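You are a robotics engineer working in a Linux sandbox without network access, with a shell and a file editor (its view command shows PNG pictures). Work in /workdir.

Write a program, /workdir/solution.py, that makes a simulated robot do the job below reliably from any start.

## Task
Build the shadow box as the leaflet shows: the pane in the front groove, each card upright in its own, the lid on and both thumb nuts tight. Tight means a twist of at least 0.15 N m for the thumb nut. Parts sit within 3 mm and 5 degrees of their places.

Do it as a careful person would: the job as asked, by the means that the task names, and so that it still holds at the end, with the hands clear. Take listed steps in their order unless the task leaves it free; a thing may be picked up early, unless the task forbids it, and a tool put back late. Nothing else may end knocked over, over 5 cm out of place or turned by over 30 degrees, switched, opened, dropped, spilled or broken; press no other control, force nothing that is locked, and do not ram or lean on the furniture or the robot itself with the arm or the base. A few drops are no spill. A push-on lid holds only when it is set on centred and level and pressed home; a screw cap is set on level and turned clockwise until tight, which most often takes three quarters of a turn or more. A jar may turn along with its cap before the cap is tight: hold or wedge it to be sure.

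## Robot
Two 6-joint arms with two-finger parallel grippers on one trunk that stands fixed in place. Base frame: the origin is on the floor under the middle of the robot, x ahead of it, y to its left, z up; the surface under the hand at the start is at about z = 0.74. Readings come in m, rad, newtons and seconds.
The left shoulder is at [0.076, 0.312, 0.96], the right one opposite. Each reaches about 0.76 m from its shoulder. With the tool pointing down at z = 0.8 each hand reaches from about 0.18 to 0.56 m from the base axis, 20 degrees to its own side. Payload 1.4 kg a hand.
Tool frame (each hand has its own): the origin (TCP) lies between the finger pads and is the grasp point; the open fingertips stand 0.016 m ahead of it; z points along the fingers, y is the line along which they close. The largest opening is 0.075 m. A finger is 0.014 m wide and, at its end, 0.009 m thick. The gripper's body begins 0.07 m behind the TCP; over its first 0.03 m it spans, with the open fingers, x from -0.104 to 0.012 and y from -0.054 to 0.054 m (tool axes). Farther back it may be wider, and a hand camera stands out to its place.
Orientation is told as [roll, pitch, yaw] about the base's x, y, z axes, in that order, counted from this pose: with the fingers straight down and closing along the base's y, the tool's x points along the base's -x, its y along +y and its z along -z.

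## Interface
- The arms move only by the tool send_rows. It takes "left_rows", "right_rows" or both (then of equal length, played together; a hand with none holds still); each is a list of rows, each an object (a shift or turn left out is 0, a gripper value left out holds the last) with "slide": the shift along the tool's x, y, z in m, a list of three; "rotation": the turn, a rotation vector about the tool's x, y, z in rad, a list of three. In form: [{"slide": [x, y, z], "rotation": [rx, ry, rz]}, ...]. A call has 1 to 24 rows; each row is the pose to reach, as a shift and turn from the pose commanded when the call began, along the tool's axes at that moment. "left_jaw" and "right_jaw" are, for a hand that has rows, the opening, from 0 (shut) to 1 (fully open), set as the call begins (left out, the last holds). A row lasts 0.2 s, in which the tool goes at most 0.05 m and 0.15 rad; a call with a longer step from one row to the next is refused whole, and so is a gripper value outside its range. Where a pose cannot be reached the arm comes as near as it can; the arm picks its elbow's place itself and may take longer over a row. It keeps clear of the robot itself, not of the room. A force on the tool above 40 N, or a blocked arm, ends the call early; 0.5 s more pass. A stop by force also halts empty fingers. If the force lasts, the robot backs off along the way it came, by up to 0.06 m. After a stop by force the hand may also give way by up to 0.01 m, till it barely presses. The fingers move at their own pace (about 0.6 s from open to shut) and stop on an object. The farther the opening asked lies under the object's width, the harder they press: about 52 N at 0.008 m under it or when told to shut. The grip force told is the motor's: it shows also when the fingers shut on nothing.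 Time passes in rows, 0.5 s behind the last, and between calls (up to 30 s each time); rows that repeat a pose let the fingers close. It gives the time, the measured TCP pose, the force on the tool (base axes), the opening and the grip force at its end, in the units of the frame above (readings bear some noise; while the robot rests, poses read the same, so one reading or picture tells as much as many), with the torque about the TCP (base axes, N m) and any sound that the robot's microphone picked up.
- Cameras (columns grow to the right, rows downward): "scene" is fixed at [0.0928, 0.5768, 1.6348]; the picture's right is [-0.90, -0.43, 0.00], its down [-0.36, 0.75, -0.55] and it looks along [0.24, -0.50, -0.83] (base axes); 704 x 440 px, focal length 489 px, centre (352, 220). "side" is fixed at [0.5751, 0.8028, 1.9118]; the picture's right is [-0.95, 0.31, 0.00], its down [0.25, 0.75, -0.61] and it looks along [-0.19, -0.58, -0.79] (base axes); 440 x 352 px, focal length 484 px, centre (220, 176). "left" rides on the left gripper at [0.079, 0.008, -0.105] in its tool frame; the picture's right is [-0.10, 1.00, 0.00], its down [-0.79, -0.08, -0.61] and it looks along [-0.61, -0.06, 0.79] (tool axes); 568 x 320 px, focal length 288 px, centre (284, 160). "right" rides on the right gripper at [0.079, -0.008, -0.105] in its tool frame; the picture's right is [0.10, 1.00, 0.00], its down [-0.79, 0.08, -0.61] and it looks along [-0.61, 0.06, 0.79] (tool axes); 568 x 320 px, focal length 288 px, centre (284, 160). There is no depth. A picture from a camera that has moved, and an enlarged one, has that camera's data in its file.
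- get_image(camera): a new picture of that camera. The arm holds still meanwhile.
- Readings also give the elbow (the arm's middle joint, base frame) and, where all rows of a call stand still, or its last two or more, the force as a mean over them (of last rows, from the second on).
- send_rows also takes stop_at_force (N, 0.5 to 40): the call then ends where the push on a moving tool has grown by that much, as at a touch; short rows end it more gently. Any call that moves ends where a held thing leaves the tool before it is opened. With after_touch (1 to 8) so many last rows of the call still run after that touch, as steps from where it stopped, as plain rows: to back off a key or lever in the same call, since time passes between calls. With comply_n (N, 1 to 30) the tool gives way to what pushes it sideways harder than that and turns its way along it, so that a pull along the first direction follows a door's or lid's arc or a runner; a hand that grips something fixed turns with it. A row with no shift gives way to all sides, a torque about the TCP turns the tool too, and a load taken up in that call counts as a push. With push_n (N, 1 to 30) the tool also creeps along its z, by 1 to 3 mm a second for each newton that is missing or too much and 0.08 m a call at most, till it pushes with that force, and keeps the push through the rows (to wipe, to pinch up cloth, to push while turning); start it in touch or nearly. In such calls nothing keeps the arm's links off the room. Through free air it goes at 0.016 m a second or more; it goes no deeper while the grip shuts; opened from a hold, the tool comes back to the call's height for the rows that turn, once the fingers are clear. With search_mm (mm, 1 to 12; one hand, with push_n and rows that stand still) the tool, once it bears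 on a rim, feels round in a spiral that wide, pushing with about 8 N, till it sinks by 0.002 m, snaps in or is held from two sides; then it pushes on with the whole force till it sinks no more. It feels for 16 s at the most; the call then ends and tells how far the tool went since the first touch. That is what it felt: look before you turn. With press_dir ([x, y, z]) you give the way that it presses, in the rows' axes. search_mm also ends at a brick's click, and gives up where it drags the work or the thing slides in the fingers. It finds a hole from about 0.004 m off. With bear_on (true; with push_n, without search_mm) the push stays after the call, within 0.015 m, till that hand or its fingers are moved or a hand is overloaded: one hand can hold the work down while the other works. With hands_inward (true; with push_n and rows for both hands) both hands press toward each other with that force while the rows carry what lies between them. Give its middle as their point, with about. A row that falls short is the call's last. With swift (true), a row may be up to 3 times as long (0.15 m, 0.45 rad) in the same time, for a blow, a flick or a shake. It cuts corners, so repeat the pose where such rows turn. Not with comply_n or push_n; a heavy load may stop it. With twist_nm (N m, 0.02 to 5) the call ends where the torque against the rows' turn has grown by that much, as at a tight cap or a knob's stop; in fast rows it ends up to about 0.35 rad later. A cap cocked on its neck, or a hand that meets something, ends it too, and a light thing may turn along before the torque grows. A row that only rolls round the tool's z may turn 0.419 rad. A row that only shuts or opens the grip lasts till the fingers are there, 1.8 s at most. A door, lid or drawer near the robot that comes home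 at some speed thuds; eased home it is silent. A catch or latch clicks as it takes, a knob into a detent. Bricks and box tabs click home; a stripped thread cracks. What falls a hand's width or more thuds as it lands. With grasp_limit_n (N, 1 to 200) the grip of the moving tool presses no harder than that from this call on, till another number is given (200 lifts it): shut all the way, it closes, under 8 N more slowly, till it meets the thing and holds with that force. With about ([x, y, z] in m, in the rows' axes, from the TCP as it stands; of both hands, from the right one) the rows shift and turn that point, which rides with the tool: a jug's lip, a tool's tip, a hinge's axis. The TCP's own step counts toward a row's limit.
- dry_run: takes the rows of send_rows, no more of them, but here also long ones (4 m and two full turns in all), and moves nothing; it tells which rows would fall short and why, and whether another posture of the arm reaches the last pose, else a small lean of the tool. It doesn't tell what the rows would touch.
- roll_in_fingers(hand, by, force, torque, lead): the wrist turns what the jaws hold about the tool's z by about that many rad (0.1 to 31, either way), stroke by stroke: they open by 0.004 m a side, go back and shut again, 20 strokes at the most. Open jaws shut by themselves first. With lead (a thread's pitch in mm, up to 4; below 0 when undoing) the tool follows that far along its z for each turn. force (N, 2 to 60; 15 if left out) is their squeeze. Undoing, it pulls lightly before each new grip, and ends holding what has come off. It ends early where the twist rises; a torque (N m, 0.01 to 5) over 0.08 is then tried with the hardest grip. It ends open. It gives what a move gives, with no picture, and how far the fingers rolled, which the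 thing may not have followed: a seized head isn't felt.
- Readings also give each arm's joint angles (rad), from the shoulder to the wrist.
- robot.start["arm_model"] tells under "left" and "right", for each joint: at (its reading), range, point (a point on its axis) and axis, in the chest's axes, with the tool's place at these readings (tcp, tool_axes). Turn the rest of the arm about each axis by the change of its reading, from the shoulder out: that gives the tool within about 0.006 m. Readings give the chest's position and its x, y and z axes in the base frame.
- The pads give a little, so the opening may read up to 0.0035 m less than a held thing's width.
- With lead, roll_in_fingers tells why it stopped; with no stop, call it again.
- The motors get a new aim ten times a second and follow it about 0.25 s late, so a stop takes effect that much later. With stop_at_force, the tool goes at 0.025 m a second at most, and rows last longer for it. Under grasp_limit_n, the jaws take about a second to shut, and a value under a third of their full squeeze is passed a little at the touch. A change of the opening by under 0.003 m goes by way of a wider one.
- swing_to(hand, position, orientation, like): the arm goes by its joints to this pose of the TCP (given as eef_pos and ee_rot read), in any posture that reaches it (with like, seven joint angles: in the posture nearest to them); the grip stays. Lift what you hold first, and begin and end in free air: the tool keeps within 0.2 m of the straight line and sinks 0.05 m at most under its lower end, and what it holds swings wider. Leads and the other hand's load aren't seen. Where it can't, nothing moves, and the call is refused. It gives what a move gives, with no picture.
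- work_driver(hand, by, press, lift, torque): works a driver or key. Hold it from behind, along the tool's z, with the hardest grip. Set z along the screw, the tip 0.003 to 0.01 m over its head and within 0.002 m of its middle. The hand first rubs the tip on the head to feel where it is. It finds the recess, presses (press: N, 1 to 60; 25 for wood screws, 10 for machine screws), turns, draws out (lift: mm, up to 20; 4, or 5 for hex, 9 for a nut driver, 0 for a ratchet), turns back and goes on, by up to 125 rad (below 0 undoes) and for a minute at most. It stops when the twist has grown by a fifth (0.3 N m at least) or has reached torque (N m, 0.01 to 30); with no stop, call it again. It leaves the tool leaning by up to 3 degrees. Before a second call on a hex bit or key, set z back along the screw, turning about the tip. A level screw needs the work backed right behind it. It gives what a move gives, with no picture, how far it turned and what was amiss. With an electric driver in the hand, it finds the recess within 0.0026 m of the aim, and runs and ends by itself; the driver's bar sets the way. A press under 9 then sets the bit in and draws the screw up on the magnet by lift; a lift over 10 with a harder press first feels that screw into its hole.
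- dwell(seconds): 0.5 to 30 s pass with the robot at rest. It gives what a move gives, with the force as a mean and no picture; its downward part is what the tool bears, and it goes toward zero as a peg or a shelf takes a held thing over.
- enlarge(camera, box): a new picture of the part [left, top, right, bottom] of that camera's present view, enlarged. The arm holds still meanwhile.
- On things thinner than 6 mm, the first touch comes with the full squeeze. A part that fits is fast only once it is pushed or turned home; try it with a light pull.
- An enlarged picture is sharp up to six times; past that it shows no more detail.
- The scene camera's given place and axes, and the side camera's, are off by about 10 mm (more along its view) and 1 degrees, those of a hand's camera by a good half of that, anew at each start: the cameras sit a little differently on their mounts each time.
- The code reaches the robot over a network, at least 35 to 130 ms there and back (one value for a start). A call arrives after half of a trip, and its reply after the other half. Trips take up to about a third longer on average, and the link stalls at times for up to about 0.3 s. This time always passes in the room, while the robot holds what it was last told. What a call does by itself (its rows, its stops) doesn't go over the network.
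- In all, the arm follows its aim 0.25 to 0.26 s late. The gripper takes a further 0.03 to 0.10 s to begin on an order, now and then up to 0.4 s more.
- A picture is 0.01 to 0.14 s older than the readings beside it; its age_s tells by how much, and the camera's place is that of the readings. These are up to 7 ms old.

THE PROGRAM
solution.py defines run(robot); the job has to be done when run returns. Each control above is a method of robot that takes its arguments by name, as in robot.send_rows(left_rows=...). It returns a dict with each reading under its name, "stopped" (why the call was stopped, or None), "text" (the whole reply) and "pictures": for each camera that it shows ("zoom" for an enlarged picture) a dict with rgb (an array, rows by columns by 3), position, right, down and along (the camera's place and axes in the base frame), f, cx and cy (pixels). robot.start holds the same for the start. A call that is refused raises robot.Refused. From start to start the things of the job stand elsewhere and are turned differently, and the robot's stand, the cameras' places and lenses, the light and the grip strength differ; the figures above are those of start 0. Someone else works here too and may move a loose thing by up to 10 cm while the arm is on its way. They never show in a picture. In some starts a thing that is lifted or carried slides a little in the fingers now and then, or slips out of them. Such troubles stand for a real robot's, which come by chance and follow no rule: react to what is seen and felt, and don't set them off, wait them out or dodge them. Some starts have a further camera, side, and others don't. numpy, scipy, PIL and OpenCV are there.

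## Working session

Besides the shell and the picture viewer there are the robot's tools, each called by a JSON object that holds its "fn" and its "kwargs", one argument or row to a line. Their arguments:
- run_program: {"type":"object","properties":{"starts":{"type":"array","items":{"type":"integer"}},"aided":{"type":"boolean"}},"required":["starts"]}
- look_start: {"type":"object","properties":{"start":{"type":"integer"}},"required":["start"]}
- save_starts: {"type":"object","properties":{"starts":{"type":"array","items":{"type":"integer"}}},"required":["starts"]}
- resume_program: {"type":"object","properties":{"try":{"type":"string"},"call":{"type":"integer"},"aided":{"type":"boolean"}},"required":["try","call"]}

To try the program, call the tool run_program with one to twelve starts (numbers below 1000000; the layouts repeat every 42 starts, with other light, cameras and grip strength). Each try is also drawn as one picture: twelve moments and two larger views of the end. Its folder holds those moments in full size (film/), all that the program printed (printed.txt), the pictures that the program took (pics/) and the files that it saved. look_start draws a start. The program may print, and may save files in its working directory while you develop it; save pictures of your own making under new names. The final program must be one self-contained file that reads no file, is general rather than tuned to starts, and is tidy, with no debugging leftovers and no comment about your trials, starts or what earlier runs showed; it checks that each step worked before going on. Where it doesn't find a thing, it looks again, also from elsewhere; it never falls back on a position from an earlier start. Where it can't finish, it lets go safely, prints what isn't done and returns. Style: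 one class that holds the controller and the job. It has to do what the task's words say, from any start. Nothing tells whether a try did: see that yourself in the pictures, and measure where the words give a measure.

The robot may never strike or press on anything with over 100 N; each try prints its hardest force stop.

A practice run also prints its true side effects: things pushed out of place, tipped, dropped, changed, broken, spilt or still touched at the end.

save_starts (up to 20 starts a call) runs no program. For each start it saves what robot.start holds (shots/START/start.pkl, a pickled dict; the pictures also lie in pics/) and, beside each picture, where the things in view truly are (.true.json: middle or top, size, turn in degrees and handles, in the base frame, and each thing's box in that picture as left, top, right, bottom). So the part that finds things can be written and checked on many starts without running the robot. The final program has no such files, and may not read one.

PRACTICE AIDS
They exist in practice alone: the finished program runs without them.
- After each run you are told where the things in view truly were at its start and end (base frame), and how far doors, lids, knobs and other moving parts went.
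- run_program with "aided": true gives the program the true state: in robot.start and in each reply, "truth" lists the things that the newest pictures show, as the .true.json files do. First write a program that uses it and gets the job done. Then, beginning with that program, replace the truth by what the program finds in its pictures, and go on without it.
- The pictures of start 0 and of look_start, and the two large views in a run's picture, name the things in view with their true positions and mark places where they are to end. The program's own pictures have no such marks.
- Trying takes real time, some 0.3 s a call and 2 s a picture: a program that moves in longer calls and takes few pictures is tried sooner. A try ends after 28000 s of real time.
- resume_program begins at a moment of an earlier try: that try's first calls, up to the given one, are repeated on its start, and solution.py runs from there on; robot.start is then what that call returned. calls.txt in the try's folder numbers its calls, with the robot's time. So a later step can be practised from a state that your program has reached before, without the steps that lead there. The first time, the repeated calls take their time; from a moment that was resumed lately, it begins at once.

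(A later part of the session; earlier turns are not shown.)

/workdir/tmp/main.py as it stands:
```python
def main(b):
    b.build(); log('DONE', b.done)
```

```bash
cd /workdir; wc -l src/*.py; cat mk.sh; cat tmp/key.sh; ls runs/034_start64 | head -20; wc runs/034_start64/log.txt
```

```text
  100 src/a_head.py
   49 src/b_arm.py
  101 src/c_shapes.py
  120 src/d_parts.py
   44 src/d_zgrips.py
  225 src/e_vision.py
   77 src/f_space.py
  224 src/g_motion.py
  269 src/h_sight.py
  119 src/i_plan.py
  416 src/j_job.py
 1744 total
#!/bin/bash
# mk.sh [main-file]: development build
cat src/*.py tmp/debug.py ${1:-tmp/main.py} > solution.py && python -c "import solution"
#!/bin/bash
# key.sh run start : key lines
grep -v "  find \|    slide \|    travel \|ALIGN True\|grasped True\|SEEK .* True" /workdir/runs/$1_start$2/log.txt | cut -c1-${3:-170}
calls.txt
dump.pkl
f047_box.jpg
f060_box.jpg
f062_villageholder.jpg
f073_box.jpg
f073_left.jpg
f074_box.jpg
f074_left.jpg
f077_box.jpg
f077_left.jpg
f078_box.jpg
f078_left.jpg
f080_box.jpg
f080_left.jpg
f081_box.jpg
f081_left.jpg
f083_box.jpg
f083_left.jpg
f084_box.jpg
  893 15198 80805 runs/034_start64/log.txt
```

```bash
cd /workdir; cat src/j_job.py
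```

```text
    # ------------------------------------------------------------ taking and placing

    def approach(self, hand, name, grip):
        tool = self.pose(name) @ grip
        self.make_way(hand, [self.raised(hand, tool, 0.13), tool])
        return self.travel(hand, self.raised(hand, tool, HOVER), KINDS[name].opening)

    def grasp(self, hand, name, grip):
        """Looks at the thing from just above it, and grips it. False if the hand does not hold it then."""
        kind, stand, expected = KINDS[name], self.things[name].on or name, self.pose(name)
        if not self.approach(hand, name, grip):
            return False
        if not self.locate(stand, [self.look(hand)]):
            self.hunt(stand)
            if not (close(expected, self.pose(name)) and self.approach(hand, name, grip)):
                return False
        if not close(expected, self.pose(name)):
            return False
        goal = self.pose(name) @ grip
        if (self.settle(hand, shift(z=0.024) @ goal, 4 * MM, stop_at_force=20)
                and self.slide(hand, goal, stop_at_force=12) and self.settle(hand, goal, 2 * MM)):
            self.set_jaws(hand, 0)
            if kind.widths[0] < self.opening(hand) < kind.widths[1]:
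                off = step_between(self.tool(hand), goal) * [1, 0, 1, 0, 1, 0]
                self.put(name, self.tool(hand) @ step_pose(off) @ inverse(grip), hand)
                self.taken[hand] = SimpleNamespace(pose=self.pose(name), offset=self.things[name].offset)
                return True
            self.set_jaws(hand, kind.opening)
        self.rise(hand, HOVER)
        return False

    def release(self, hand, name, pose, on=None):
        """Lets go of the thing, which then lies at this pose, and lifts the hand off."""
        self.put(name, pose, on)
        self.set_jaws(hand, 16 * MM if name in SHEETS else KINDS[name].opening)
        self.rise(hand, 0.06)

    def shove(self, name, plan):
        """Slides the box or a holder over the table to where the plan wants it."""
        hand, grip, target = plan
        self.make_way(hand, [self.pose(name) @ grip, target @ grip])
        if not self.grasp(hand, name, grip):
            return
        lift = shift(z=26 * MM * (name == 'box'))
        self.slide(hand, lift @ self.tool(hand), 0.006)
        self.slide(hand, lift @ target @ grip, 0.008)
        self.settle(hand, lift @ target @ grip, 3 * MM)
        self.slide(hand, inverse(lift) @ self.tool(hand), 0.006)
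        self.release(hand, name, level(self.pose(name)))
        if not self.locate(name, [self.look(hand)]):
            self.hunt(name)

    def arrange(self):
        """Brings the far sheets and the box within easy reach."""
        for _ in range(4):
            plans = 0
            for name in (*HOLDERS, 'box'):
                plan = self.plan_box() if name == 'box' else self.plan_holder(name)
                if plan:
                    self.shove(name, plan)
                    plans += 1
            if not plans:
                return

    def best_seat(self, hand, name, seats):
        """The one of the seats that the hand reaches best as it holds the thing; at a nut it has to stand upright too."""
        grips = [inverse(self.things[name].offset)]
        if name in NUTS:
            grips.append(turn(z=yaw_of(grips[0] @ DOWN)) @ ON_NUT)
        rooms = [self.reach(hand, self.pose('box') @ seats @ move @ grip)[1] for move in KINDS[name].moves for grip in grips]
        return seats[np.min(rooms, axis=0).argmax()]

    def watch(self, hand, name, seat, anew=False):
        """Sends the other hand to where its camera shows the box and the thing (anew: not where it is)."""
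        other, tool = OTHER[hand], self.tool(hand)
        self.watched = self.mismatch = None
        marks = [apply(self.pose(part), sparse(self.things[part].shape.points, 16)) for part in (name, 'box')]
        lowest = joints_for(hand, self.over(name, seat, 0) if self.family(hand) else tool)[0]
        options = self.viewpoints(other, np.mean(marks, axis=(0, 1)), self.keep_out(hand, lowest[None]), 0.025)
        eyes = (options.tools @ self.mount[other])[:, :3, 3]
        seen = (in_sight(eyes, marks[0], blocks_of(self.arm(hand))) * self.framed(other, options.tools, marks[0])
                + in_sight(eyes, marks[1], blocks_of(arm_parts(hand, lowest, 0.02)) + self.room[1:2])
                * self.framed(other, options.tools, marks[1]))
        plain = in_sight(marks[0].mean(0) + 0.6 * options.sight, marks[0], self.fixtures()[-1:])
        facing = np.minimum(abs(options.sight @ tool[:3, :2]), (0, 0.6) if name in SHEETS else (0.55, 0.35)).sum(1)
        way = joint_way(options.joints, self.joints(other))
        merits = (1.5 * seen + facing + 0.75 * plain * (name in ('snow', 'pane')) - 2 * abs(options.distance - 0.33)
                  - 0.3 * (way + options.odd) - anew * (way < 0.1))
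        while np.isfinite(merits).any():
            best = merits.argmax()
            if self.route(other, options.joints[best], WIDEST)[1] and self.travel(other, options.tools[best], WIDEST):
                break
            merits[joint_way(options.joints, options.joints[best]) < 0.12] = -np.inf
        self.play(other, [self.aim[other]])

    def watched_box(self, view):
        """The box as the watching hand sees it, or as it saw it before more of it got hidden; None if it does not."""
        found, before = self.refind('box', [view]), self.watched
        if before and before.count > 1.4 * found.count and found.share > 0.2 and gap(before.pose, found.pose)[0] < 8 * MM:
            return before
        return found if trusted(found) else None

    def observe(self, hand, name):
        """Measures the box for this hand. Gives the views that show it, this hand's first, set to agree on it."""
        far, near = self.look(OTHER[hand], self.corners('box', name)), self.look(hand)
        self.watched = self.watched_box(far)
        guess, sigma = self.watched.pose if self.watched else self.pose('box'), BETWEEN_HANDS
        if self.watched and self.mismatch is not None:
            guess, sigma = self.mismatch @ guess, BETWEEN_HANDS / 3
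        near.box = self.find('box', [near], [guess], sigma)
        seen = trusted(near.box)
        if not seen:
            near.box = fit([], [], guess, sigma)
        self.put('box', near.box.pose)
        if not self.watched:
            return [near] * seen
        mismatch = near.box.pose @ inverse(self.watched.pose)
        if seen:
            self.mismatch = mismatch
        far.pose, far.box = mismatch @ far.pose, SimpleNamespace(pose=near.box.pose, firm=self.watched.firm)
        return [near, far]

    def gauge(self, hand, views):
        """The tool pose that the held thing seems to have in the views, however it has slid in the fingers."""
        tool, offset = self.tool(hand), self.things[self.family(hand)[0]].offset
        as_taken = tool @ self.taken[hand].offset @ inverse(offset)
        held = self.find(hand, views, [tool, as_taken][:1 + (gap(tool, as_taken)[0] > 3 * MM)], IN_FINGERS)
        if held.share < 0.4:
            x, z, angle = grid((-0.018, -0.006, 0.006, 0.018), (-0.005, 0.005, 0.015), np.arange(-24, 25, 8) * DEG).T
            return clearly_better(held, self.find(hand, views, tool @ shift(x, 0, z) @ turn(y=angle), IN_FINGERS, 6))
        return held

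    def align(self, hand, name):
        """Measures the box, and how the hand holds the thing. False if either is not seen."""
        views = self.observe(hand, name)
        held = views and self.gauge(hand, views)
        if not held or not trusted(held):
            return False
        box, tool = self.pose('box'), held.pose
        if len(views) == 2:
            near, far = views
            box, tool = reconcile((near.box, fit([near], self.parts(hand), tool, IN_FINGERS, (3, 2))),
                                  (far.box, fit([far], self.parts(hand), tool, BETWEEN_HANDS, (6, 4, 3, 2))))
        self.put('box', box)
        self.put(name, tool @ self.things[name].offset, hand)
        return True

    def misfit(self, name, seat):
        """How far the thing's lower corners are off its seat: sideways at most, and above it at least and at most."""
        shape = self.things[name].shape
        corners = grid(*zip(shape.low[:2], shape.high[:2]), (0,)) * (name not in NUTS)
        off = apply(inverse(self.pose('box') @ seat) @ self.pose(name), corners) - corners
        return SimpleNamespace(aside=np.hypot(off[:, 0], off[:, 1]).max(), low=off[:, 2].min(), high=off[:, 2].max())

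    def inspect(self, hand, name, seat, heights):
        """Measures how a thing that was let go sits in the box, given the heights (mm) at which it may be."""
        views = self.observe(hand, name)
        if views:
            fits = [self.find(name, views, [self.pose('box') @ seat @ shift(z=height * MM)], ON_SEAT) for height in heights]
            found = max(fits, key=lambda one: one.share + 0.06 * (one is fits[0]))
            if trusted(found):
                self.put(name, found.pose, 'box')
                return self.misfit(name, seat)
        return None

    def seated(self, hand, name, seat, heights):
        """Whether the thing is seen to sit on its seat; the other hand looks from elsewhere before it says no."""
        for anew in (False, True):
            if anew:
                self.watch(hand, name, seat, anew)
            off = self.inspect(hand, name, seat, heights)
            self.put(name, self.pose('box') @ seat, 'box')
            if off and off.aside < 3 * MM and off.high < 2.5 * MM:
                return True
        return False

    def over(self, name, seat, height):
        """The tool pose that holds the thing so many mm above its seat."""
        return self.pose('box') @ seat @ shift(z=height * MM) @ inverse(self.things[name].offset)

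    def fetch(self, name):
        """Picks the thing up. Gives the hand and the seats that are open to it."""
        failures = []
        for _ in range(6):
            self.arrange()
            hand, grip, seats = self.choose(name, failures)
            if self.grasp(hand, name, grip):
                self.rise(hand, 0.13)
                return hand, seats
            failures.append((hand, grip))
        raise Stuck(f'the {name} could not be picked up')

    def centre(self, hand, name, seat, height, leeway):
        """Brings the held thing to that height (mm) straight above its seat. False if that cannot be seen to be so."""
        for attempt in range(7):
            box = self.pose('box')
            if not self.align(hand, name) or not close(box, self.pose('box')):
                return False
            off = self.misfit(name, seat)
            if off.aside < (leeway + 0.15 * attempt) * MM and off.high < (height + 4) * MM:
                return True
            self.slide(hand, self.over(name, seat, height), 0.006, stop_at_force=12)
            self.settle(hand, self.over(name, seat, height), MM)
        return False

    def lower(self, hand, name, seat, height):
        return self.slide(hand, self.over(name, seat, height), 0.005, stop_at_force=12)

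    def set_down(self, name, lowering):
        """Fetches the thing and tries to lower it into place, backing off and looking anew after each miss."""
        hand, seats = self.fetch(name)
        clear = KINDS[name].moves[-1][2, 3]
        for attempt in range(6):
            seat = self.best_seat(hand, name, seats)
            hover = self.raised(hand, self.over(name, seat, clear / MM), 0.012)
            self.make_way(hand, [hover])
            if not self.travel(hand, hover, step=0.025):
                continue
            self.watch(hand, name, seat, attempt % 2 == 1)
            if lowering(hand, name, seat):
                return hand, seat
            self.rise(hand, max(clear - self.misfit(name, seat).low, 0.005), step=0.008)
            if not self.locate('box', [self.look(OTHER[hand])]):
                self.hunt('box')
        raise Stuck(f'the {name} does not go into its place')

    # ------------------------------------------------------------ the steps of the leaflet

    def lower_sheet(self, hand, name, seat):
        if not self.centre(hand, name, seat, 105, 2.0):
            return False
        for height in (88, 55):
            if not (self.lower(hand, name, seat, height) and self.align(hand, name)):
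                return False
            off = self.misfit(name, seat)
            if off.aside > 4.5 * MM or off.low > (height + 8) * MM:
                return False
        heights = np.arange(55, 5, -1)
        height = heights[self.above_box(self.over(name, seat, heights)) > 2 * MM].min(initial=55)
        with suppress(Slipped):
            self.lower(hand, name, seat, height)
        return not self.family(hand) or self.misfit(name, seat).low < (height + 10) * MM

    def above_box(self, tools):
        """How far the shut fingers are from the box and its studs at these tool poses."""
        blocks = blocks_of((SHAPES[part], self.pose('box')) for part in ('box', 'studs'))
        return clearance(moved_balls(tools, finger_balls(3 * MM, 4 * MM)), blocks)

    def press_home(self, hand, name):
        """Presses on a sheet's top with the shut fingers. True if it is felt to be down in its groove."""
        kind, pose = KINDS[name], self.pose(name)
        tool = pose @ kind.grips[np.argmax(self.ease(hand, pose, LIFT, kind.grips) - 4 * kind.awkward)]
        self.make_way(hand, [tool])
        for _ in range(2):
            self.travel(hand, self.raised(hand, tool, HOVER), 0)
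            self.slide(hand, shift(z=(SHEET_DEPTH - 3) * MM) @ tool, 0.005, stop_at_force=10)
            height = self.above_box(self.tool(hand))
            self.rise(hand, HOVER)
            if height < 1.5 * MM:
                return True
        return False

    def insert(self, name):
        """Slides a sheet down its groove."""
        hand, seat = self.set_down(name, self.lower_sheet)
        self.release(hand, name, self.pose('box') @ seat, 'box')
        if not (self.seated(hand, name, seat, (0, 6, 12, 18)) or self.press_home(hand, name)):
            raise Stuck(f'the {name} does not sit in its groove')
        self.put(name, self.pose(name), 'box', SEATED[name])

    def lower_lid(self, hand, name, seat):
        if not self.centre(hand, name, seat, 21, 1.2):
            return False
        self.lower(hand, name, seat, 0)
        held = self.gauge(hand, [self.look(hand)])
        if trusted(held):
            self.put(name, held.pose @ self.things[name].offset, hand)
        return trusted(held) and self.misfit(name, seat).high < 11 * MM

    def put_lid_on(self, name):
        hand, seat = self.set_down(name, self.lower_lid)
        self.lower(hand, name, seat, -1)
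        self.release(hand, name, self.pose('box') @ seat, 'box')
        if not self.seated(hand, name, seat, (0, 6)):
            raise Stuck('the lid does not lie on the box')

    def lower_nut(self, hand, name, seat):
        """Sets the nut on the stud, feeling for its tip if need be."""
        if not self.centre(hand, name, seat, 13, 1.2):
            return False
        self.lower(hand, name, seat, THREAD_START - 3)
        for feel in (False, True):
            if feel:
                self.feel_down(hand)
            if not self.align(hand, name):
                return False
            off = self.misfit(name, seat)
            if off.aside < 2 * MM and off.low < (THREAD_START + 1.5) * MM:
                return True
        return False

    def plan_stroke(self, hand, seat):
        """The seat, turned to the middle of the angles through which the hand can turn the nut, and half their range."""
        angles = self.angle_on(hand, seat) + np.arange(-60, 61) * 0.05
        joints, room = self.reach(hand, self.round_stud(seat, angles))
        merits = np.minimum(room / 0.1, self.space(hand, NUT_JAWS, self.family('box'))(joints) / 0.02)
        best = 50 + merits[50:71].argmax()
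        blocked = np.flatnonzero(merits < min(1, merits[best] - 0.2))
        low, high = blocked[blocked < best].max(initial=0) + 1, blocked[blocked > best].min(initial=120) - 1
        return seat @ turn(z=angles[(low + high) // 2]), min(high - low, 50) * 0.025

    def round_stud(self, seat, angles):
        return self.pose('box') @ seat @ turn(z=angles) @ ON_NUT

    def angle_on(self, hand, seat):
        return yaw_of(inverse(self.pose('box') @ seat) @ self.tool(hand) @ DOWN)

    def roll(self, hand, seat, end, **options):
        """Turns the hand about the stud to that angle. Gives the angle turned, and whether it was stopped."""
        start = self.angle_on(hand, seat)
        path = joints_for(hand, self.round_stud(seat, np.linspace(start, end, 60)))[0]
        stopped = not self.play(hand, self.paced(hand, path, 0.025), **options)
        return start - self.angle_on(hand, seat), stopped

    def regrip(self, hand, name, seat, angle):
        """Lets go of the nut on its stud, turns the hand back to that angle and grips the nut again."""
        self.set_jaws(hand, NUT_JAWS)
        self.roll(hand, seat, angle)
        self.locate('box', [self.look(hand)])
        self.settle(hand, self.round_stud(seat, angle), 2 * MM)
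        self.set_jaws(hand, 0)
        if not KINDS[name].widths[0] < self.opening(hand) < KINDS[name].widths[1]:
            raise Slipped(hand, name)

    def tighten(self, hand, seat, start):
        """Turns the gripped nut slowly, bearing down so that the box stays put. True if the twist is reached."""
        path = joints_for(hand, self.round_stud(seat, start - np.r_[np.zeros(6), np.arange(1, 19) * 0.03]))[0]
        self.play(hand, path - path[0] + self.aim[hand], push_n=15, twist_nm=0.42)
        return 'torque' in (self.now['stopped'] or '')

    def screw_on(self, name):
        """Sets a nut on its stud and turns it down stroke by stroke till it is tight."""
        hand, seat = self.set_down(name, self.lower_nut)
        seat = seat @ turn(z=self.angle_on(hand, seat))
        self.park(OTHER[hand], self.keep_out(hand, joints_for(hand, self.round_stud(seat, np.linspace(-1.5, 1.5, 5)))[0]))
        stud = self.pose('box') @ seat
        self.slide(hand, stud @ turn(z=-0.6) @ inverse(stud) @ self.tool(hand))
        total, stopped = 0.6, False
        while total < 9 * 2 * np.pi:
            height = max(THREAD_START * MM - total / (2 * np.pi) * PITCH, 0)
            self.put(name, self.pose('box') @ seat @ shift(z=height), 'box')
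            seat, half = self.plan_stroke(hand, seat)
            self.regrip(hand, name, seat, half)
            if stopped and self.tighten(hand, seat, half):
                break
            turned, stopped = self.roll(hand, seat, -half, twist_nm=0.2)
            total += max(turned, 0.5)
        else:
            raise Stuck(f'the {name} does not get tight')
        self.release(hand, name, self.pose('box') @ seat, 'box')
        self.watch(hand, name, seat)
        if not self.seated(hand, name, seat, (0, 5)):
            raise Stuck(f'the {name} is stuck above the lid')

    def recover(self, hand, name):
        """Finds a thing that has slipped out of the hand: a sheet back in its slot, anything else on the table."""
        self.release(hand, name, level(self.pose(name)))
        if name not in SHEETS:
            return self.hunt(name)
        holder = next(holder for holder, sheets in HOLDERS.items() if name in sheets)
        self.put(name, self.pose(holder) @ IN_SLOTS[HOLDERS[holder].index(name)], holder)
        options = self.viewpoints(hand, apply(self.pose(name), [0, 0, 0.06]))
        view = self.look_from(hand, options.tools[np.argmin(options.odd + 3 * options.distance)])
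        if not (self.locate(holder, [view]) and trusted(self.find(name, [view], [self.pose(name)], ON_SEAT))):
            raise Stuck(f'the {name} has fallen')

    def carry_out(self, name):
        """Does one step of the leaflet, anew if something slips out of a hand."""
        step = self.insert if name in SHEETS else self.screw_on if name in NUTS else self.put_lid_on
        for _ in range(4):
            try:
                return step(name)
            except Slipped as slip:
                self.recover(slip.hand, slip.name)
        raise Stuck(f'the {name} keeps slipping')

    def put_back(self, hand):
        """Sets down what the hand holds where it was taken from."""
        name = self.family(hand)[0]
        place = self.taken[hand].pose @ inverse(self.things[name].offset)
        hover = self.raised(hand, place, 0.035)
        self.rise(hand, 0.1)
        self.make_way(hand, [hover])
        if self.travel(hand, hover):
            self.settle(hand, hover)
            if not self.slide(hand, place, 0.005, stop_at_force=8):
                self.feel_down(hand)
        else:
            self.slide(hand, shift(z=place[2, 3] - self.tool(hand)[2, 3]) @ self.tool(hand), 0.005, stop_at_force=8)
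        self.release(hand, name, self.pose(name))

    def build(self):
        troubles = (Stuck, self.robot.Refused)
        try:
            self.survey()
            for name in STEPS[len(self.done):]:
                self.carry_out(name)
                self.done.append(name)
        except troubles as trouble:
            print(f'Stopped: {trouble}. Not done: {", ".join(STEPS[len(self.done):])}.')
        for hand in SIDE:
            with suppress(*troubles):
                if self.family(hand):
                    self.put_back(hand)
                self.park(hand)
```

```bash
cd /workdir; cat src/a_head.py src/b_arm.py src/c_shapes.py src/d_parts.py src/d_zgrips.py
```

```text
"""Builds the shadow box: eight sheets from back to front, the lid, two thumb nuts.

Things are found by fitting the edges of their known shapes to the pictures: roughly in
the fixed camera, then closely in the hand cameras, relative to the fingers.
"""
import itertools
from contextlib import suppress
from types import SimpleNamespace

import cv2
import numpy as np
from scipy.optimize import least_squares, linear_sum_assignment
from scipy.sparse.csgraph import dijkstra
from scipy.spatial import ConvexHull
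from scipy.spatial.transform import Rotation

MM = 0.001
DEG = np.pi / 180
TABLE = 0.74


# ---------------------------------------------------------------- poses (4 x 4 matrices)

def shift(x=0.0, y=0.0, z=0.0):
    offset = np.stack(np.broadcast_arrays(x, y, z), -1)
    pose = np.tile(np.eye(4), offset.shape[:-1] + (1, 1))
    pose[..., :3, 3] = offset
    return pose


def turn(x=0.0, y=0.0, z=0.0):
    vector = np.stack(np.broadcast_arrays(x, y, z), -1)
    pose = np.tile(np.eye(4), vector.shape[:-1] + (1, 1))
    pose[..., :3, :3] = Rotation.from_rotvec(vector.reshape(-1, 3)).as_matrix().reshape(vector.shape + (3,))
    return pose


def inverse(pose):
    back = pose.copy()
    back[..., :3, :3] = np.swapaxes(pose[..., :3, :3], -1, -2)
    back[..., :3, 3:] = -back[..., :3, :3] @ pose[..., :3, 3:]
    return back


def apply(pose, points):
    moved = np.asarray(points) @ np.swapaxes(pose[..., :3, :3], -1, -2)
    return moved + (pose[..., None, :3, 3] if pose.ndim > 2 else pose[:3, 3])


def step_pose(step):
    return shift(*step[:3]) @ turn(*step[3:])


def step_between(a, b):
    """Shift and rotation vector that lead from pose a to pose b, in a's axes."""
    rel = inverse(a) @ b
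    return np.r_[rel[:3, 3], Rotation.from_matrix(rel[:3, :3]).as_rotvec()]


def along(a, b, shares):
    """Poses on the straight way from a to b."""
    step = np.multiply.outer(step_between(a, b), shares)
    return a @ shift(*step[:3]) @ turn(*step[3:])


def gap(a, b):
    step = step_between(a, b)
    return np.linalg.norm(step[:3]), np.linalg.norm(step[3:])


def close(a, b):
    distance, angle = gap(a, b)
    return distance < 0.022 and angle < 0.2


def standing(x, y, yaw, z=TABLE):
    return shift(x, y, z) @ turn(z=yaw)


def yaw_of(pose):
    return np.arctan2(pose[..., 1, 0], pose[..., 0, 0])


def level(pose):
    return standing(pose[0, 3], pose[1, 3], yaw_of(pose))


def wrap(angle, period=2 * np.pi):
    return (angle + period / 2) % period - period / 2


def grid(*axes):
    return np.stack(np.meshgrid(*axes, indexing='ij'), -1).reshape(-1, len(axes))


SAME = np.eye(4)
DOWN = turn(y=np.pi)
FACINGS = turn(z=np.array([0, np.pi]))


# ---------------------------------------------------------------- the arms

SIDE = {'left': -1, 'right': 1}
OTHER = {'left': 'right', 'right': 'left'}
JOINT_LOW = np.array([-2.583, -1.536, 0.035, -1.536, 0.035, -2.059])
JOINT_HIGH = np.array([3.019, 2.059, 3.054, 1.536, 3.107, 2.059])
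UPPER_ARM, FOREARM, WRIST_LINK = 0.264, np.hypot(0.06, 0.245), 0.074
FOREARM_BEND = np.arctan2(0.06, 0.245)
WRIST_TO_TCP = shift(0.044, 0, 0.1663)
CAMERA_POINT = np.array([0.079, 0, -0.105, 1])


def shoulder(hand):
    return shift(0.06, -0.3 * SIDE[hand], 0.96)


def within_range(motors):
    return np.clip(motors, JOINT_LOW + 0.004, JOINT_HIGH - 0.004)


def link_poses(hand, joints):
    """Poses of the forearm (at the elbow), the wrist link and the tool."""
    q, side = np.moveaxis(np.asarray(joints), -1, 0), SIDE[hand]
    elbow = shoulder(hand) @ turn(z=side * q[0]) @ shift(0.02) @ turn(y=q[1]) @ shift(z=UPPER_ARM) @ turn(y=q[2])
    wrist = elbow @ shift(-0.06, 0, 0.245) @ turn(y=q[3])
    tool = wrist @ shift(z=WRIST_LINK) @ turn(x=side * (q[4] - np.pi / 2)) @ turn(z=side * q[5]) @ WRIST_TO_TCP
    return elbow, wrist, tool


def joints_for(hand, tool):
    """Joint angles for tool poses, and how far (0.1 m counts 1) the arm is from full stretch or its own column."""
    side, rows = SIDE[hand], np.moveaxis(tool[..., :3, :], -2, 0)
    x, y, z = (row @ inverse(WRIST_TO_TCP)[:, 3] - at for row, at in zip(rows, shoulder(hand)[:3, 3]))
    bearing = np.arctan2(y, x)
    cos, sin = np.cos(bearing)[..., None], np.sin(bearing)[..., None]
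    outward, across = cos * rows[0] + sin * rows[1], cos * rows[1] - sin * rows[0]
    pitch = np.arctan2(outward[..., 2], rows[2][..., 2]) % (2 * np.pi)
    swing = np.arcsin(np.clip(-across[..., 2], -1, 1))
    roll = np.arctan2(across[..., 0], across[..., 1])
    out, up = np.hypot(x, y) - 0.02 - WRIST_LINK * np.sin(pitch), z - WRIST_LINK * np.cos(pitch)
    span = np.hypot(out, up)
    bend = np.arccos(np.clip((span ** 2 - UPPER_ARM ** 2 - FOREARM ** 2) / (2 * UPPER_ARM * FOREARM), -1, 1))
    lift = np.arctan2(out, up) - np.arctan2(FOREARM * np.sin(bend), UPPER_ARM + FOREARM * np.cos(bend))
    bend = bend + FOREARM_BEND
    joints = np.stack([side * bearing, lift, bend, pitch - lift - bend, np.pi / 2 + side * swing, side * roll], -1)
    off_column = np.hypot(*(row @ CAMERA_POINT - at for row, at in zip(rows[:2], shoulder(hand)[:2, 3]))) - 0.075
    return joints, 10 * np.minimum(UPPER_ARM + FOREARM - span, off_column)


# ---------------------------------------------------------------- shapes (sizes in mm)

def block(xs, ys, zs):
    return grid(xs, ys, zs).astype(float)


def ring(radius, z, x=0.0, sides=24):
    angle = np.arange(sides) * 2 * np.pi / sides
    return np.c_[x + radius * np.cos(angle), radius * np.sin(angle), np.full(sides, z)]


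def mirrored(solids):
    return solids + [np.asarray(solid) * [-1, 1, 1] for solid in solids]


def facets(corners):
    """Planes and edges (two ends, two face normals) of a convex solid."""
    hull = ConvexHull(corners)
    planes, face = np.unique(hull.equations.round(6) + 0.0, axis=0, return_inverse=True)
    face = face.ravel()
    edges = [(*hull.points[np.delete(hull.simplices[i], k)], planes[face[i], :3], planes[face[j], :3])
             for i, others in enumerate(hull.neighbors) for k, j in enumerate(others)
             if face[i] < face[j]]
    return planes, edges


def hole_rim(x, z, radius):
    rim = ring(radius, z, x, 12)
    return [(a, b, np.array([0.0, 0.0, 1.0]), ([x, 0, z] - (a + b) / 2) / radius)
            for a, b in zip(rim, np.roll(rim, 1, 0))]


def spread_out(points, count):
    """The indices of so many of the points, each as far as can be from those before."""
    chosen, distance = [0], np.full(len(points), np.inf)
    while len(chosen) < min(count, len(points)):
        distance = np.minimum(distance, np.linalg.norm(points - points[chosen[-1]], axis=1))
        chosen.append(distance.argmax())
    return chosen


def sparse(points, count):
    return points[spread_out(points, count)]


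def balls_in(low, high):
    """Centres and radii of balls that fill a block."""
    radius = (high - low).min() / 2
    counts = 1 + np.ceil((high - low - 2.01 * radius) / max(1.4 * radius, 20 * MM)).astype(int)
    centres = grid(*[np.linspace(a + radius, b - radius, n) for a, b, n in zip(low, high, counts)])
    return np.c_[centres, np.full(len(centres), radius)]


def make_shape(solids, colour=None, rims=(), outside=(), spacing=4.0, glass=()):
    """Convex solids, points along those edges that stand free, and points in and around them."""
    parts = [facets(solid) for solid in solids]
    shape = SimpleNamespace(colour=colour, opaque=colour is not None, solids=[solid * MM for solid in solids],
                            planes=[planes * [1, 1, 1, MM] for planes, _ in parts],
                            outside=np.reshape(outside, (-1, 3)) * MM)
    shape.screens = shape.planes * shape.opaque + [facets(solid)[0] * [1, 1, 1, MM] for solid in glass]
    shape.low, shape.high = np.vstack(shape.solids).min(0), np.vstack(shape.solids).max(0)
    shape.bounds = [(s.min(0), s.max(0)) for s in shape.solids] if len(solids) < 6 else [(shape.low, shape.high)]
    shape.balls = np.vstack([balls_in(*bounds) for bounds in shape.bounds])
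    cloud = np.random.default_rng(0).uniform(shape.low, shape.high, (3000, 3))
    shape.inside = sparse(cloud[depth_in(shape, cloud) > 0], 48)
    rows = []
    for is_rim, edges in ((0, [e for _, edges in parts for e in edges]), (1, rims)):
        for a, b, first, second in edges:
            length = np.linalg.norm(b - a)
            count = max(1, round(length / spacing))
            rows += [np.r_[(a + (b - a) * (k + 0.5) / count) * MM, (b - a) / length, first, second, is_rim]
                     for k in range(count)]
    rows = np.array(rows)
    points, first, second = rows[:, :3], rows[:, 6:9], rows[:, 9:12]
    inward = -(first + second) / np.linalg.norm(first + second, axis=1)[:, None]
    touching = sum(depth_in(shape, points + 0.2 * MM * (normal + 0.5 * inward)) > 0 for normal in (first, second))
    rows = rows[(touching == 0) | (rows[:, 12] == 1)]
    shape.points, shape.along, shape.first, shape.second = np.split(rows[:, :12], 4, axis=1)
    shape.sharp = (shape.first * shape.second).sum(1) < 0.75
    return shape


def depth_in(shape, points):
    """How far inside the shape the points lie (below zero: outside)."""
    return np.max([-(points @ planes[:, :3].T + planes[:, 3]).max(-1) for planes in shape.planes], axis=0)


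def hidden_by(shape, pose, eye, points):
    """Whether the shape lies between the eye and each point."""
    local = inverse(pose)
    eye, lines = apply(local, eye), (points - eye) @ local[:3, :3].T
    hidden = np.zeros(len(points), bool)
    for planes in shape.screens:
        room = -(planes[:, :3] @ eye + planes[:, 3]) - 0.03 * MM
        rate = lines @ planes[:, :3].T
        with np.errstate(divide='ignore', invalid='ignore'):
            at = room / rate
        enter = np.where(rate < 0, at, 0).max(1)
        leave = np.where(rate >= 0, at, 1).min(1)
        hidden |= enter < np.minimum(leave, 1)
    return hidden


# ---------------------------------------------------------------- the parts and the hand

# A colour: hue and its leeway (degrees), least and most saturation, least and most brightness.
WOOD = (-54, 14, 0.21, 1.1, 0, 300)
PALE_WOOD = (-58, 17, 0.13, 0.65, 35, 300)
BRASS = (-77, 11, 0.45, 1.3, 12, 300)
BLACK = (0, 200, -1, 0.2, -20, 120)
WHITE = (0, 200, -1, 0.1, 120, 300)
MAT = (136, 16, 0.11, 0.25, 60, 300)

# From the back groove to the front one: colour (none: clear), and the height of the part below its window.
SHEETS = {
    'backing': ((-82, 11, 0.45, 1.4, 25, 300), 100),
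    'sky': ((119, 15, 0.27, 1.0, -20, 150), 100),
    'mountain': ((67, 22, 0.22, 1.0, 10, 300), 60),
    'hill': ((179, 15, 0.25, 1.2, 10, 300), 44),
    'village': ((-4, 18, 0.4, 2.5, 0, 300), 22),
    'fir': ((-154, 16, 0.14, 1.2, -20, 200), 18),
    'snow': ((0, 200, -1, 0.09, 100, 300), 16),
    'pane': (None, 100),
}
BOX_TOP, BOX_FLOOR, STUD_X, STUD_TOP = 119.0, 18.0, 80.0, 136.0
LID_THICK, LID_TOP, NUT_HIGH, SHEET_HIGH, HOLDER_BASE = 8.0, 26.0, 14.0, 100.0, 6.0
GROOVES = 42.0 - 12.0 * np.arange(8)
SLOTS = np.array([-72.0, -24.0, 24.0, 72.0])
IN_SLOTS = shift(0, SLOTS * MM, HOLDER_BASE * MM)
HOLDERS = {'village holder': ('village', 'snow', 'mountain', 'backing'), 'pane holder': ('pane', 'fir', 'hill', 'sky')}
NUTS = ('first nut', 'second nut')
STEPS = (*SHEETS, 'lid', *NUTS)
TURNS = {'lid': 180, **dict.fromkeys(NUTS, 1)}


def box_shape():
    half = [np.vstack([block((71, 89), (-56, 56), (BOX_FLOOR, BOX_TOP - 5)), block((73.5, 89), (-56, 56), (BOX_TOP,))])]
    for near, far in zip(np.r_[GROOVES + 2, -56], np.r_[50.3, GROOVES - 2]):
        half.append(np.vstack([block((64.7, 71), (near, far), (BOX_FLOOR, BOX_TOP - 5)),
                               block((64.7, 73.5), (near + 2.55, far - 2.55), (BOX_TOP,))]))
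    return make_shape(mirrored(half) + [block((-89, 89), (-56, 56), (2, BOX_FLOOR)),
                                        block((-73.5, 73.5), (50.3, 56), (BOX_FLOOR, BOX_TOP)),
                                        block((-64.7, 64.7), (-56, -50.2), (BOX_FLOOR, 24.4))], WOOD)


def studs_shape():
    stud = np.vstack([ring(3, BOX_TOP, STUD_X, 12), ring(3, STUD_TOP - 1, STUD_X, 12), ring(2, STUD_TOP, STUD_X, 12)])
    return make_shape(mirrored([stud]), BRASS, spacing=3.0)


def lid_shape():
    bars = mirrored([block((66, 89), (-56, 56), (0, LID_THICK))])
    bars += [block((-66, 66), (48.2 * side, 56 * side), (0, LID_THICK)) for side in (-1, 1)]
    around = np.vstack([grid((-100, 100), (-30, 0, 30), (0,)), grid((-60, -20, 20, 60), (-68, 68), (0,)),
                        grid((-50, -35, 35, 50), (-30, -10, 10, 30), (3,))])
    return make_shape(bars + [block((-8, 8), (-47.5, 47.5), (5.5, LID_TOP))], WOOD,
                      hole_rim(STUD_X, LID_THICK, 4) + hole_rim(-STUD_X, LID_THICK, 4), around,
                      glass=[block((-66, 66), (-48.2, 48.2), (2, 5))])


def holder_shape():
    rails = [block((-45, 45), (y + 2 * side, y + 8 * side), (HOLDER_BASE, 28)) for y in SLOTS for side in (-1, 1)]
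    return make_shape([block((-45, 45), (-90, 90), (0, HOLDER_BASE))] + rails, PALE_WOOD)


def nut_shape():
    solids = [np.vstack([ring(12.7, 5), ring(12.7, NUT_HIGH)]), np.vstack([ring(8, 0, sides=12), ring(8, 5, sides=12)])]
    return make_shape(solids, BRASS, hole_rim(0, NUT_HIGH, 3.2), ring(26, 7, sides=40), spacing=2.0)


def sheet_shape(colour, foot):
    thick = (-1.5, 1.5)
    if foot == SHEET_HIGH:
        return make_shape([block((-70, 70), thick, (0, SHEET_HIGH))], colour, spacing=3.0)
    bars = mirrored([block((60, 70), thick, (0, SHEET_HIGH))])
    return make_shape(bars + [block((-60, 60), thick, z) for z in ((0, foot), (90, SHEET_HIGH))], colour, spacing=3.0)


def leaflet_shape():
    """The foot of the leaflet, which stands out against the mat."""
    mat = np.vstack([grid(np.linspace(-195, 195, 14), (-8, -16), (0,)), grid((-222, 222), (0, 8, 16), (0,))])
    return make_shape([np.vstack([block((-210, 210), (0, 3), (0,)), block((-210, 210), (25.5, 28.5), (70,))])],
                      WHITE, outside=mat, spacing=10.0)


def finger_shape(side):
    cuts = [block(x, (0, side * thick), (z,)) for z, x, thick in (
        (15, (-5.9, 6.2), 2.6), (-14.1, (-27.1, 8.3), 6.2), (-30, (-36.6, 9), 12), (-50, (-50.6, 9.9), 19.4),
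        (-57, (-69, 10.3), 21.5), (-70, (-100, 11), 21.5))]
    return make_shape([np.vstack(pair) for pair in zip(cuts, cuts[1:])], BLACK, spacing=2.0)


SHAPES = {name: sheet_shape(*look) for name, look in SHEETS.items()}
SHAPES.update(box=box_shape(), studs=studs_shape(), lid=lid_shape(), holder=holder_shape(), nut=nut_shape(),
              leaflet=leaflet_shape())
SEATED = {name: sheet_shape(colour, SHEET_HIGH) for name, (colour, _) in SHEETS.items()}
FINGERS = {side: finger_shape(side) for side in (-1, 1)}
# Blocks round the rest of the arm, each with the link that carries it (forearm, wrist, tool).
ARM = [(link, make_shape([block(*sides)], BLACK, spacing=100.0)) for link, sides in (
    (0, ((-90, 20), (-42, 42), (-52, 250))), (1, ((-100, 45), (-42, 42), (-45, 110))),
    (2, ((-104, 12), (-58, 58), (-100, -67))), (2, ((-82, -6), (-38, 38), (-166, -100))),
    (2, ((0, 105), (-22, 22), (-136, -92))))]
TRUNK = make_shape([block((-200, 160), (-430, 430), (790, 865))], BLACK, spacing=1000.0)
# What a finger touches is a stack of blocks: where each begins along the tool, its width and its thickness.
FINGER_STEPS = ((16, 7, 9.5), (3.5, 31, 11), (-14, 55, 20), (-34, 80, 26), (-48.5, 97, 28))


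def fingers(opening):
    return [(shape, shift(y=side * opening / 2)) for side, shape in FINGERS.items()]


def finger_balls(opening, spacing=0.07):
    """Balls of no size on the steps of both fingers."""
    points = np.vstack([grid(*[np.linspace(a * MM, b * MM, 2 + int((b - a) * MM / spacing))
                               for a, b in ((-wide, 7), (0, thick))], (z * MM,), (0,)) for z, wide, thick in FINGER_STEPS])
    return np.vstack([(points + [0, opening / 2, 0, 0]) * [1, side, 1, 1] for side in FINGERS])


def arm_parts(hand, joints, opening):
    links = link_poses(hand, joints)
    return [(shape, links[link]) for link, shape in ARM] + [(shape, links[2] @ at) for shape, at in fingers(opening)]


# ---------------------------------------------------------------- grips and seats

WIDEST, FINGERTIP = 75 * MM, 16 * MM


def pinches(walls, top, depth, spots, tilts):
    """Tool poses that pinch the top of walls which run along their x, each with how awkward it is."""
    wall, spot, flip, tilt = grid(range(len(walls)), np.array(spots) * MM, (0, np.pi), np.array(tilts) * DEG).T
    tips = walls[wall.astype(int)] @ shift(spot, 0, (top - depth) * MM) @ turn(z=flip) @ DOWN @ turn(y=tilt)
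    return tips @ shift(z=-FINGERTIP), 20 * spot ** 2 + 0.09 * (tilt / abs(tilt).max()) ** 2


def clear_of(shape, grips, opening):
    """Those of the grips whose open fingers do not meet the shape."""
    free = depth_in(shape, apply(grips[0], finger_balls(opening * MM, 5 * MM)[:, :3])).max(1) < -3 * MM
    return grips[0][free], grips[1][free]


def make_kind(grips, widths, opening, seats=None, moves=None):
    """How a kind of thing is gripped, what the jaws then read, its seats in the box and its moves there."""
    return SimpleNamespace(grips=grips[0], awkward=grips[1], widths=np.array(widths) * MM, opening=opening * MM,
                           seats=seats, moves=moves)


SHEET_DEPTH, SHEET_DROP, SHEET_HOVER = 14.0, 17.0, 122.0
THREAD_START, PITCH, NUT_JAWS = 6.0, 1 * MM, 40 * MM
TILTS, NUT_TILTS = (-42, -30, -20, -10, 0, 12), (0, 13, 23, -13)
BOX_BOUNDS = SHAPES['box'].low, SHAPES['box'].high + [0, 0, (STUD_TOP - BOX_TOP) * MM]
BOX_WALLS = np.array([shift(y=53 * MM), *(FACINGS @ shift(77 * MM) @ turn(z=np.pi / 2))])
ROLLS = turn(z=np.arange(0, 360, 20) * DEG)
ON_NUT = shift(z=6.5 * MM + FINGERTIP) @ DOWN
ON_STUDS = shift(np.array([[-STUD_X], [STUD_X]]) * MM, 0, (BOX_TOP + LID_THICK) * MM)
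KINDS = {name: make_kind(pinches(SAME[None], SHEET_HIGH, SHEET_DEPTH, (-50, -25, 0, 25, 50), TILTS), (0.9, 4.5), 28,
                         shift(0, groove * MM, BOX_FLOOR * MM) @ FACINGS, shift(z=np.array([SHEET_DROP, SHEET_HOVER]) * MM))
         for name, groove in zip(SHEETS, GROOVES)}
KINDS.update({name: make_kind(pinches(ROLLS[:len(ROLLS) // 2], NUT_HIGH, 10.5, (0,), NUT_TILTS), (21, 28), 44,
                              (ON_STUDS @ ROLLS).reshape(-1, 4, 4), np.array([*turn(z=np.array([-0.6, 0.6])), shift(z=0.03)]))
              for name in NUTS})
KINDS.update({name: make_kind(pinches(IN_SLOTS[:3], SHEET_HIGH, 20, (-30, 0, 30), TILTS), (0.9, 4.5), 28) for name in HOLDERS})
KINDS.update(box=make_kind(clear_of(SHAPES['box'], pinches(BOX_WALLS, BOX_TOP, 25, (-35, 0, 35), TILTS), 50), (3, 27), 50),
             lid=make_kind(pinches(turn(z=np.pi / 2)[None], LID_TOP, 16, (0,), TILTS), (12, 18), 44,
                           shift(z=BOX_TOP * MM) @ FACINGS, shift(z=np.array([0, 0.035]))))
```

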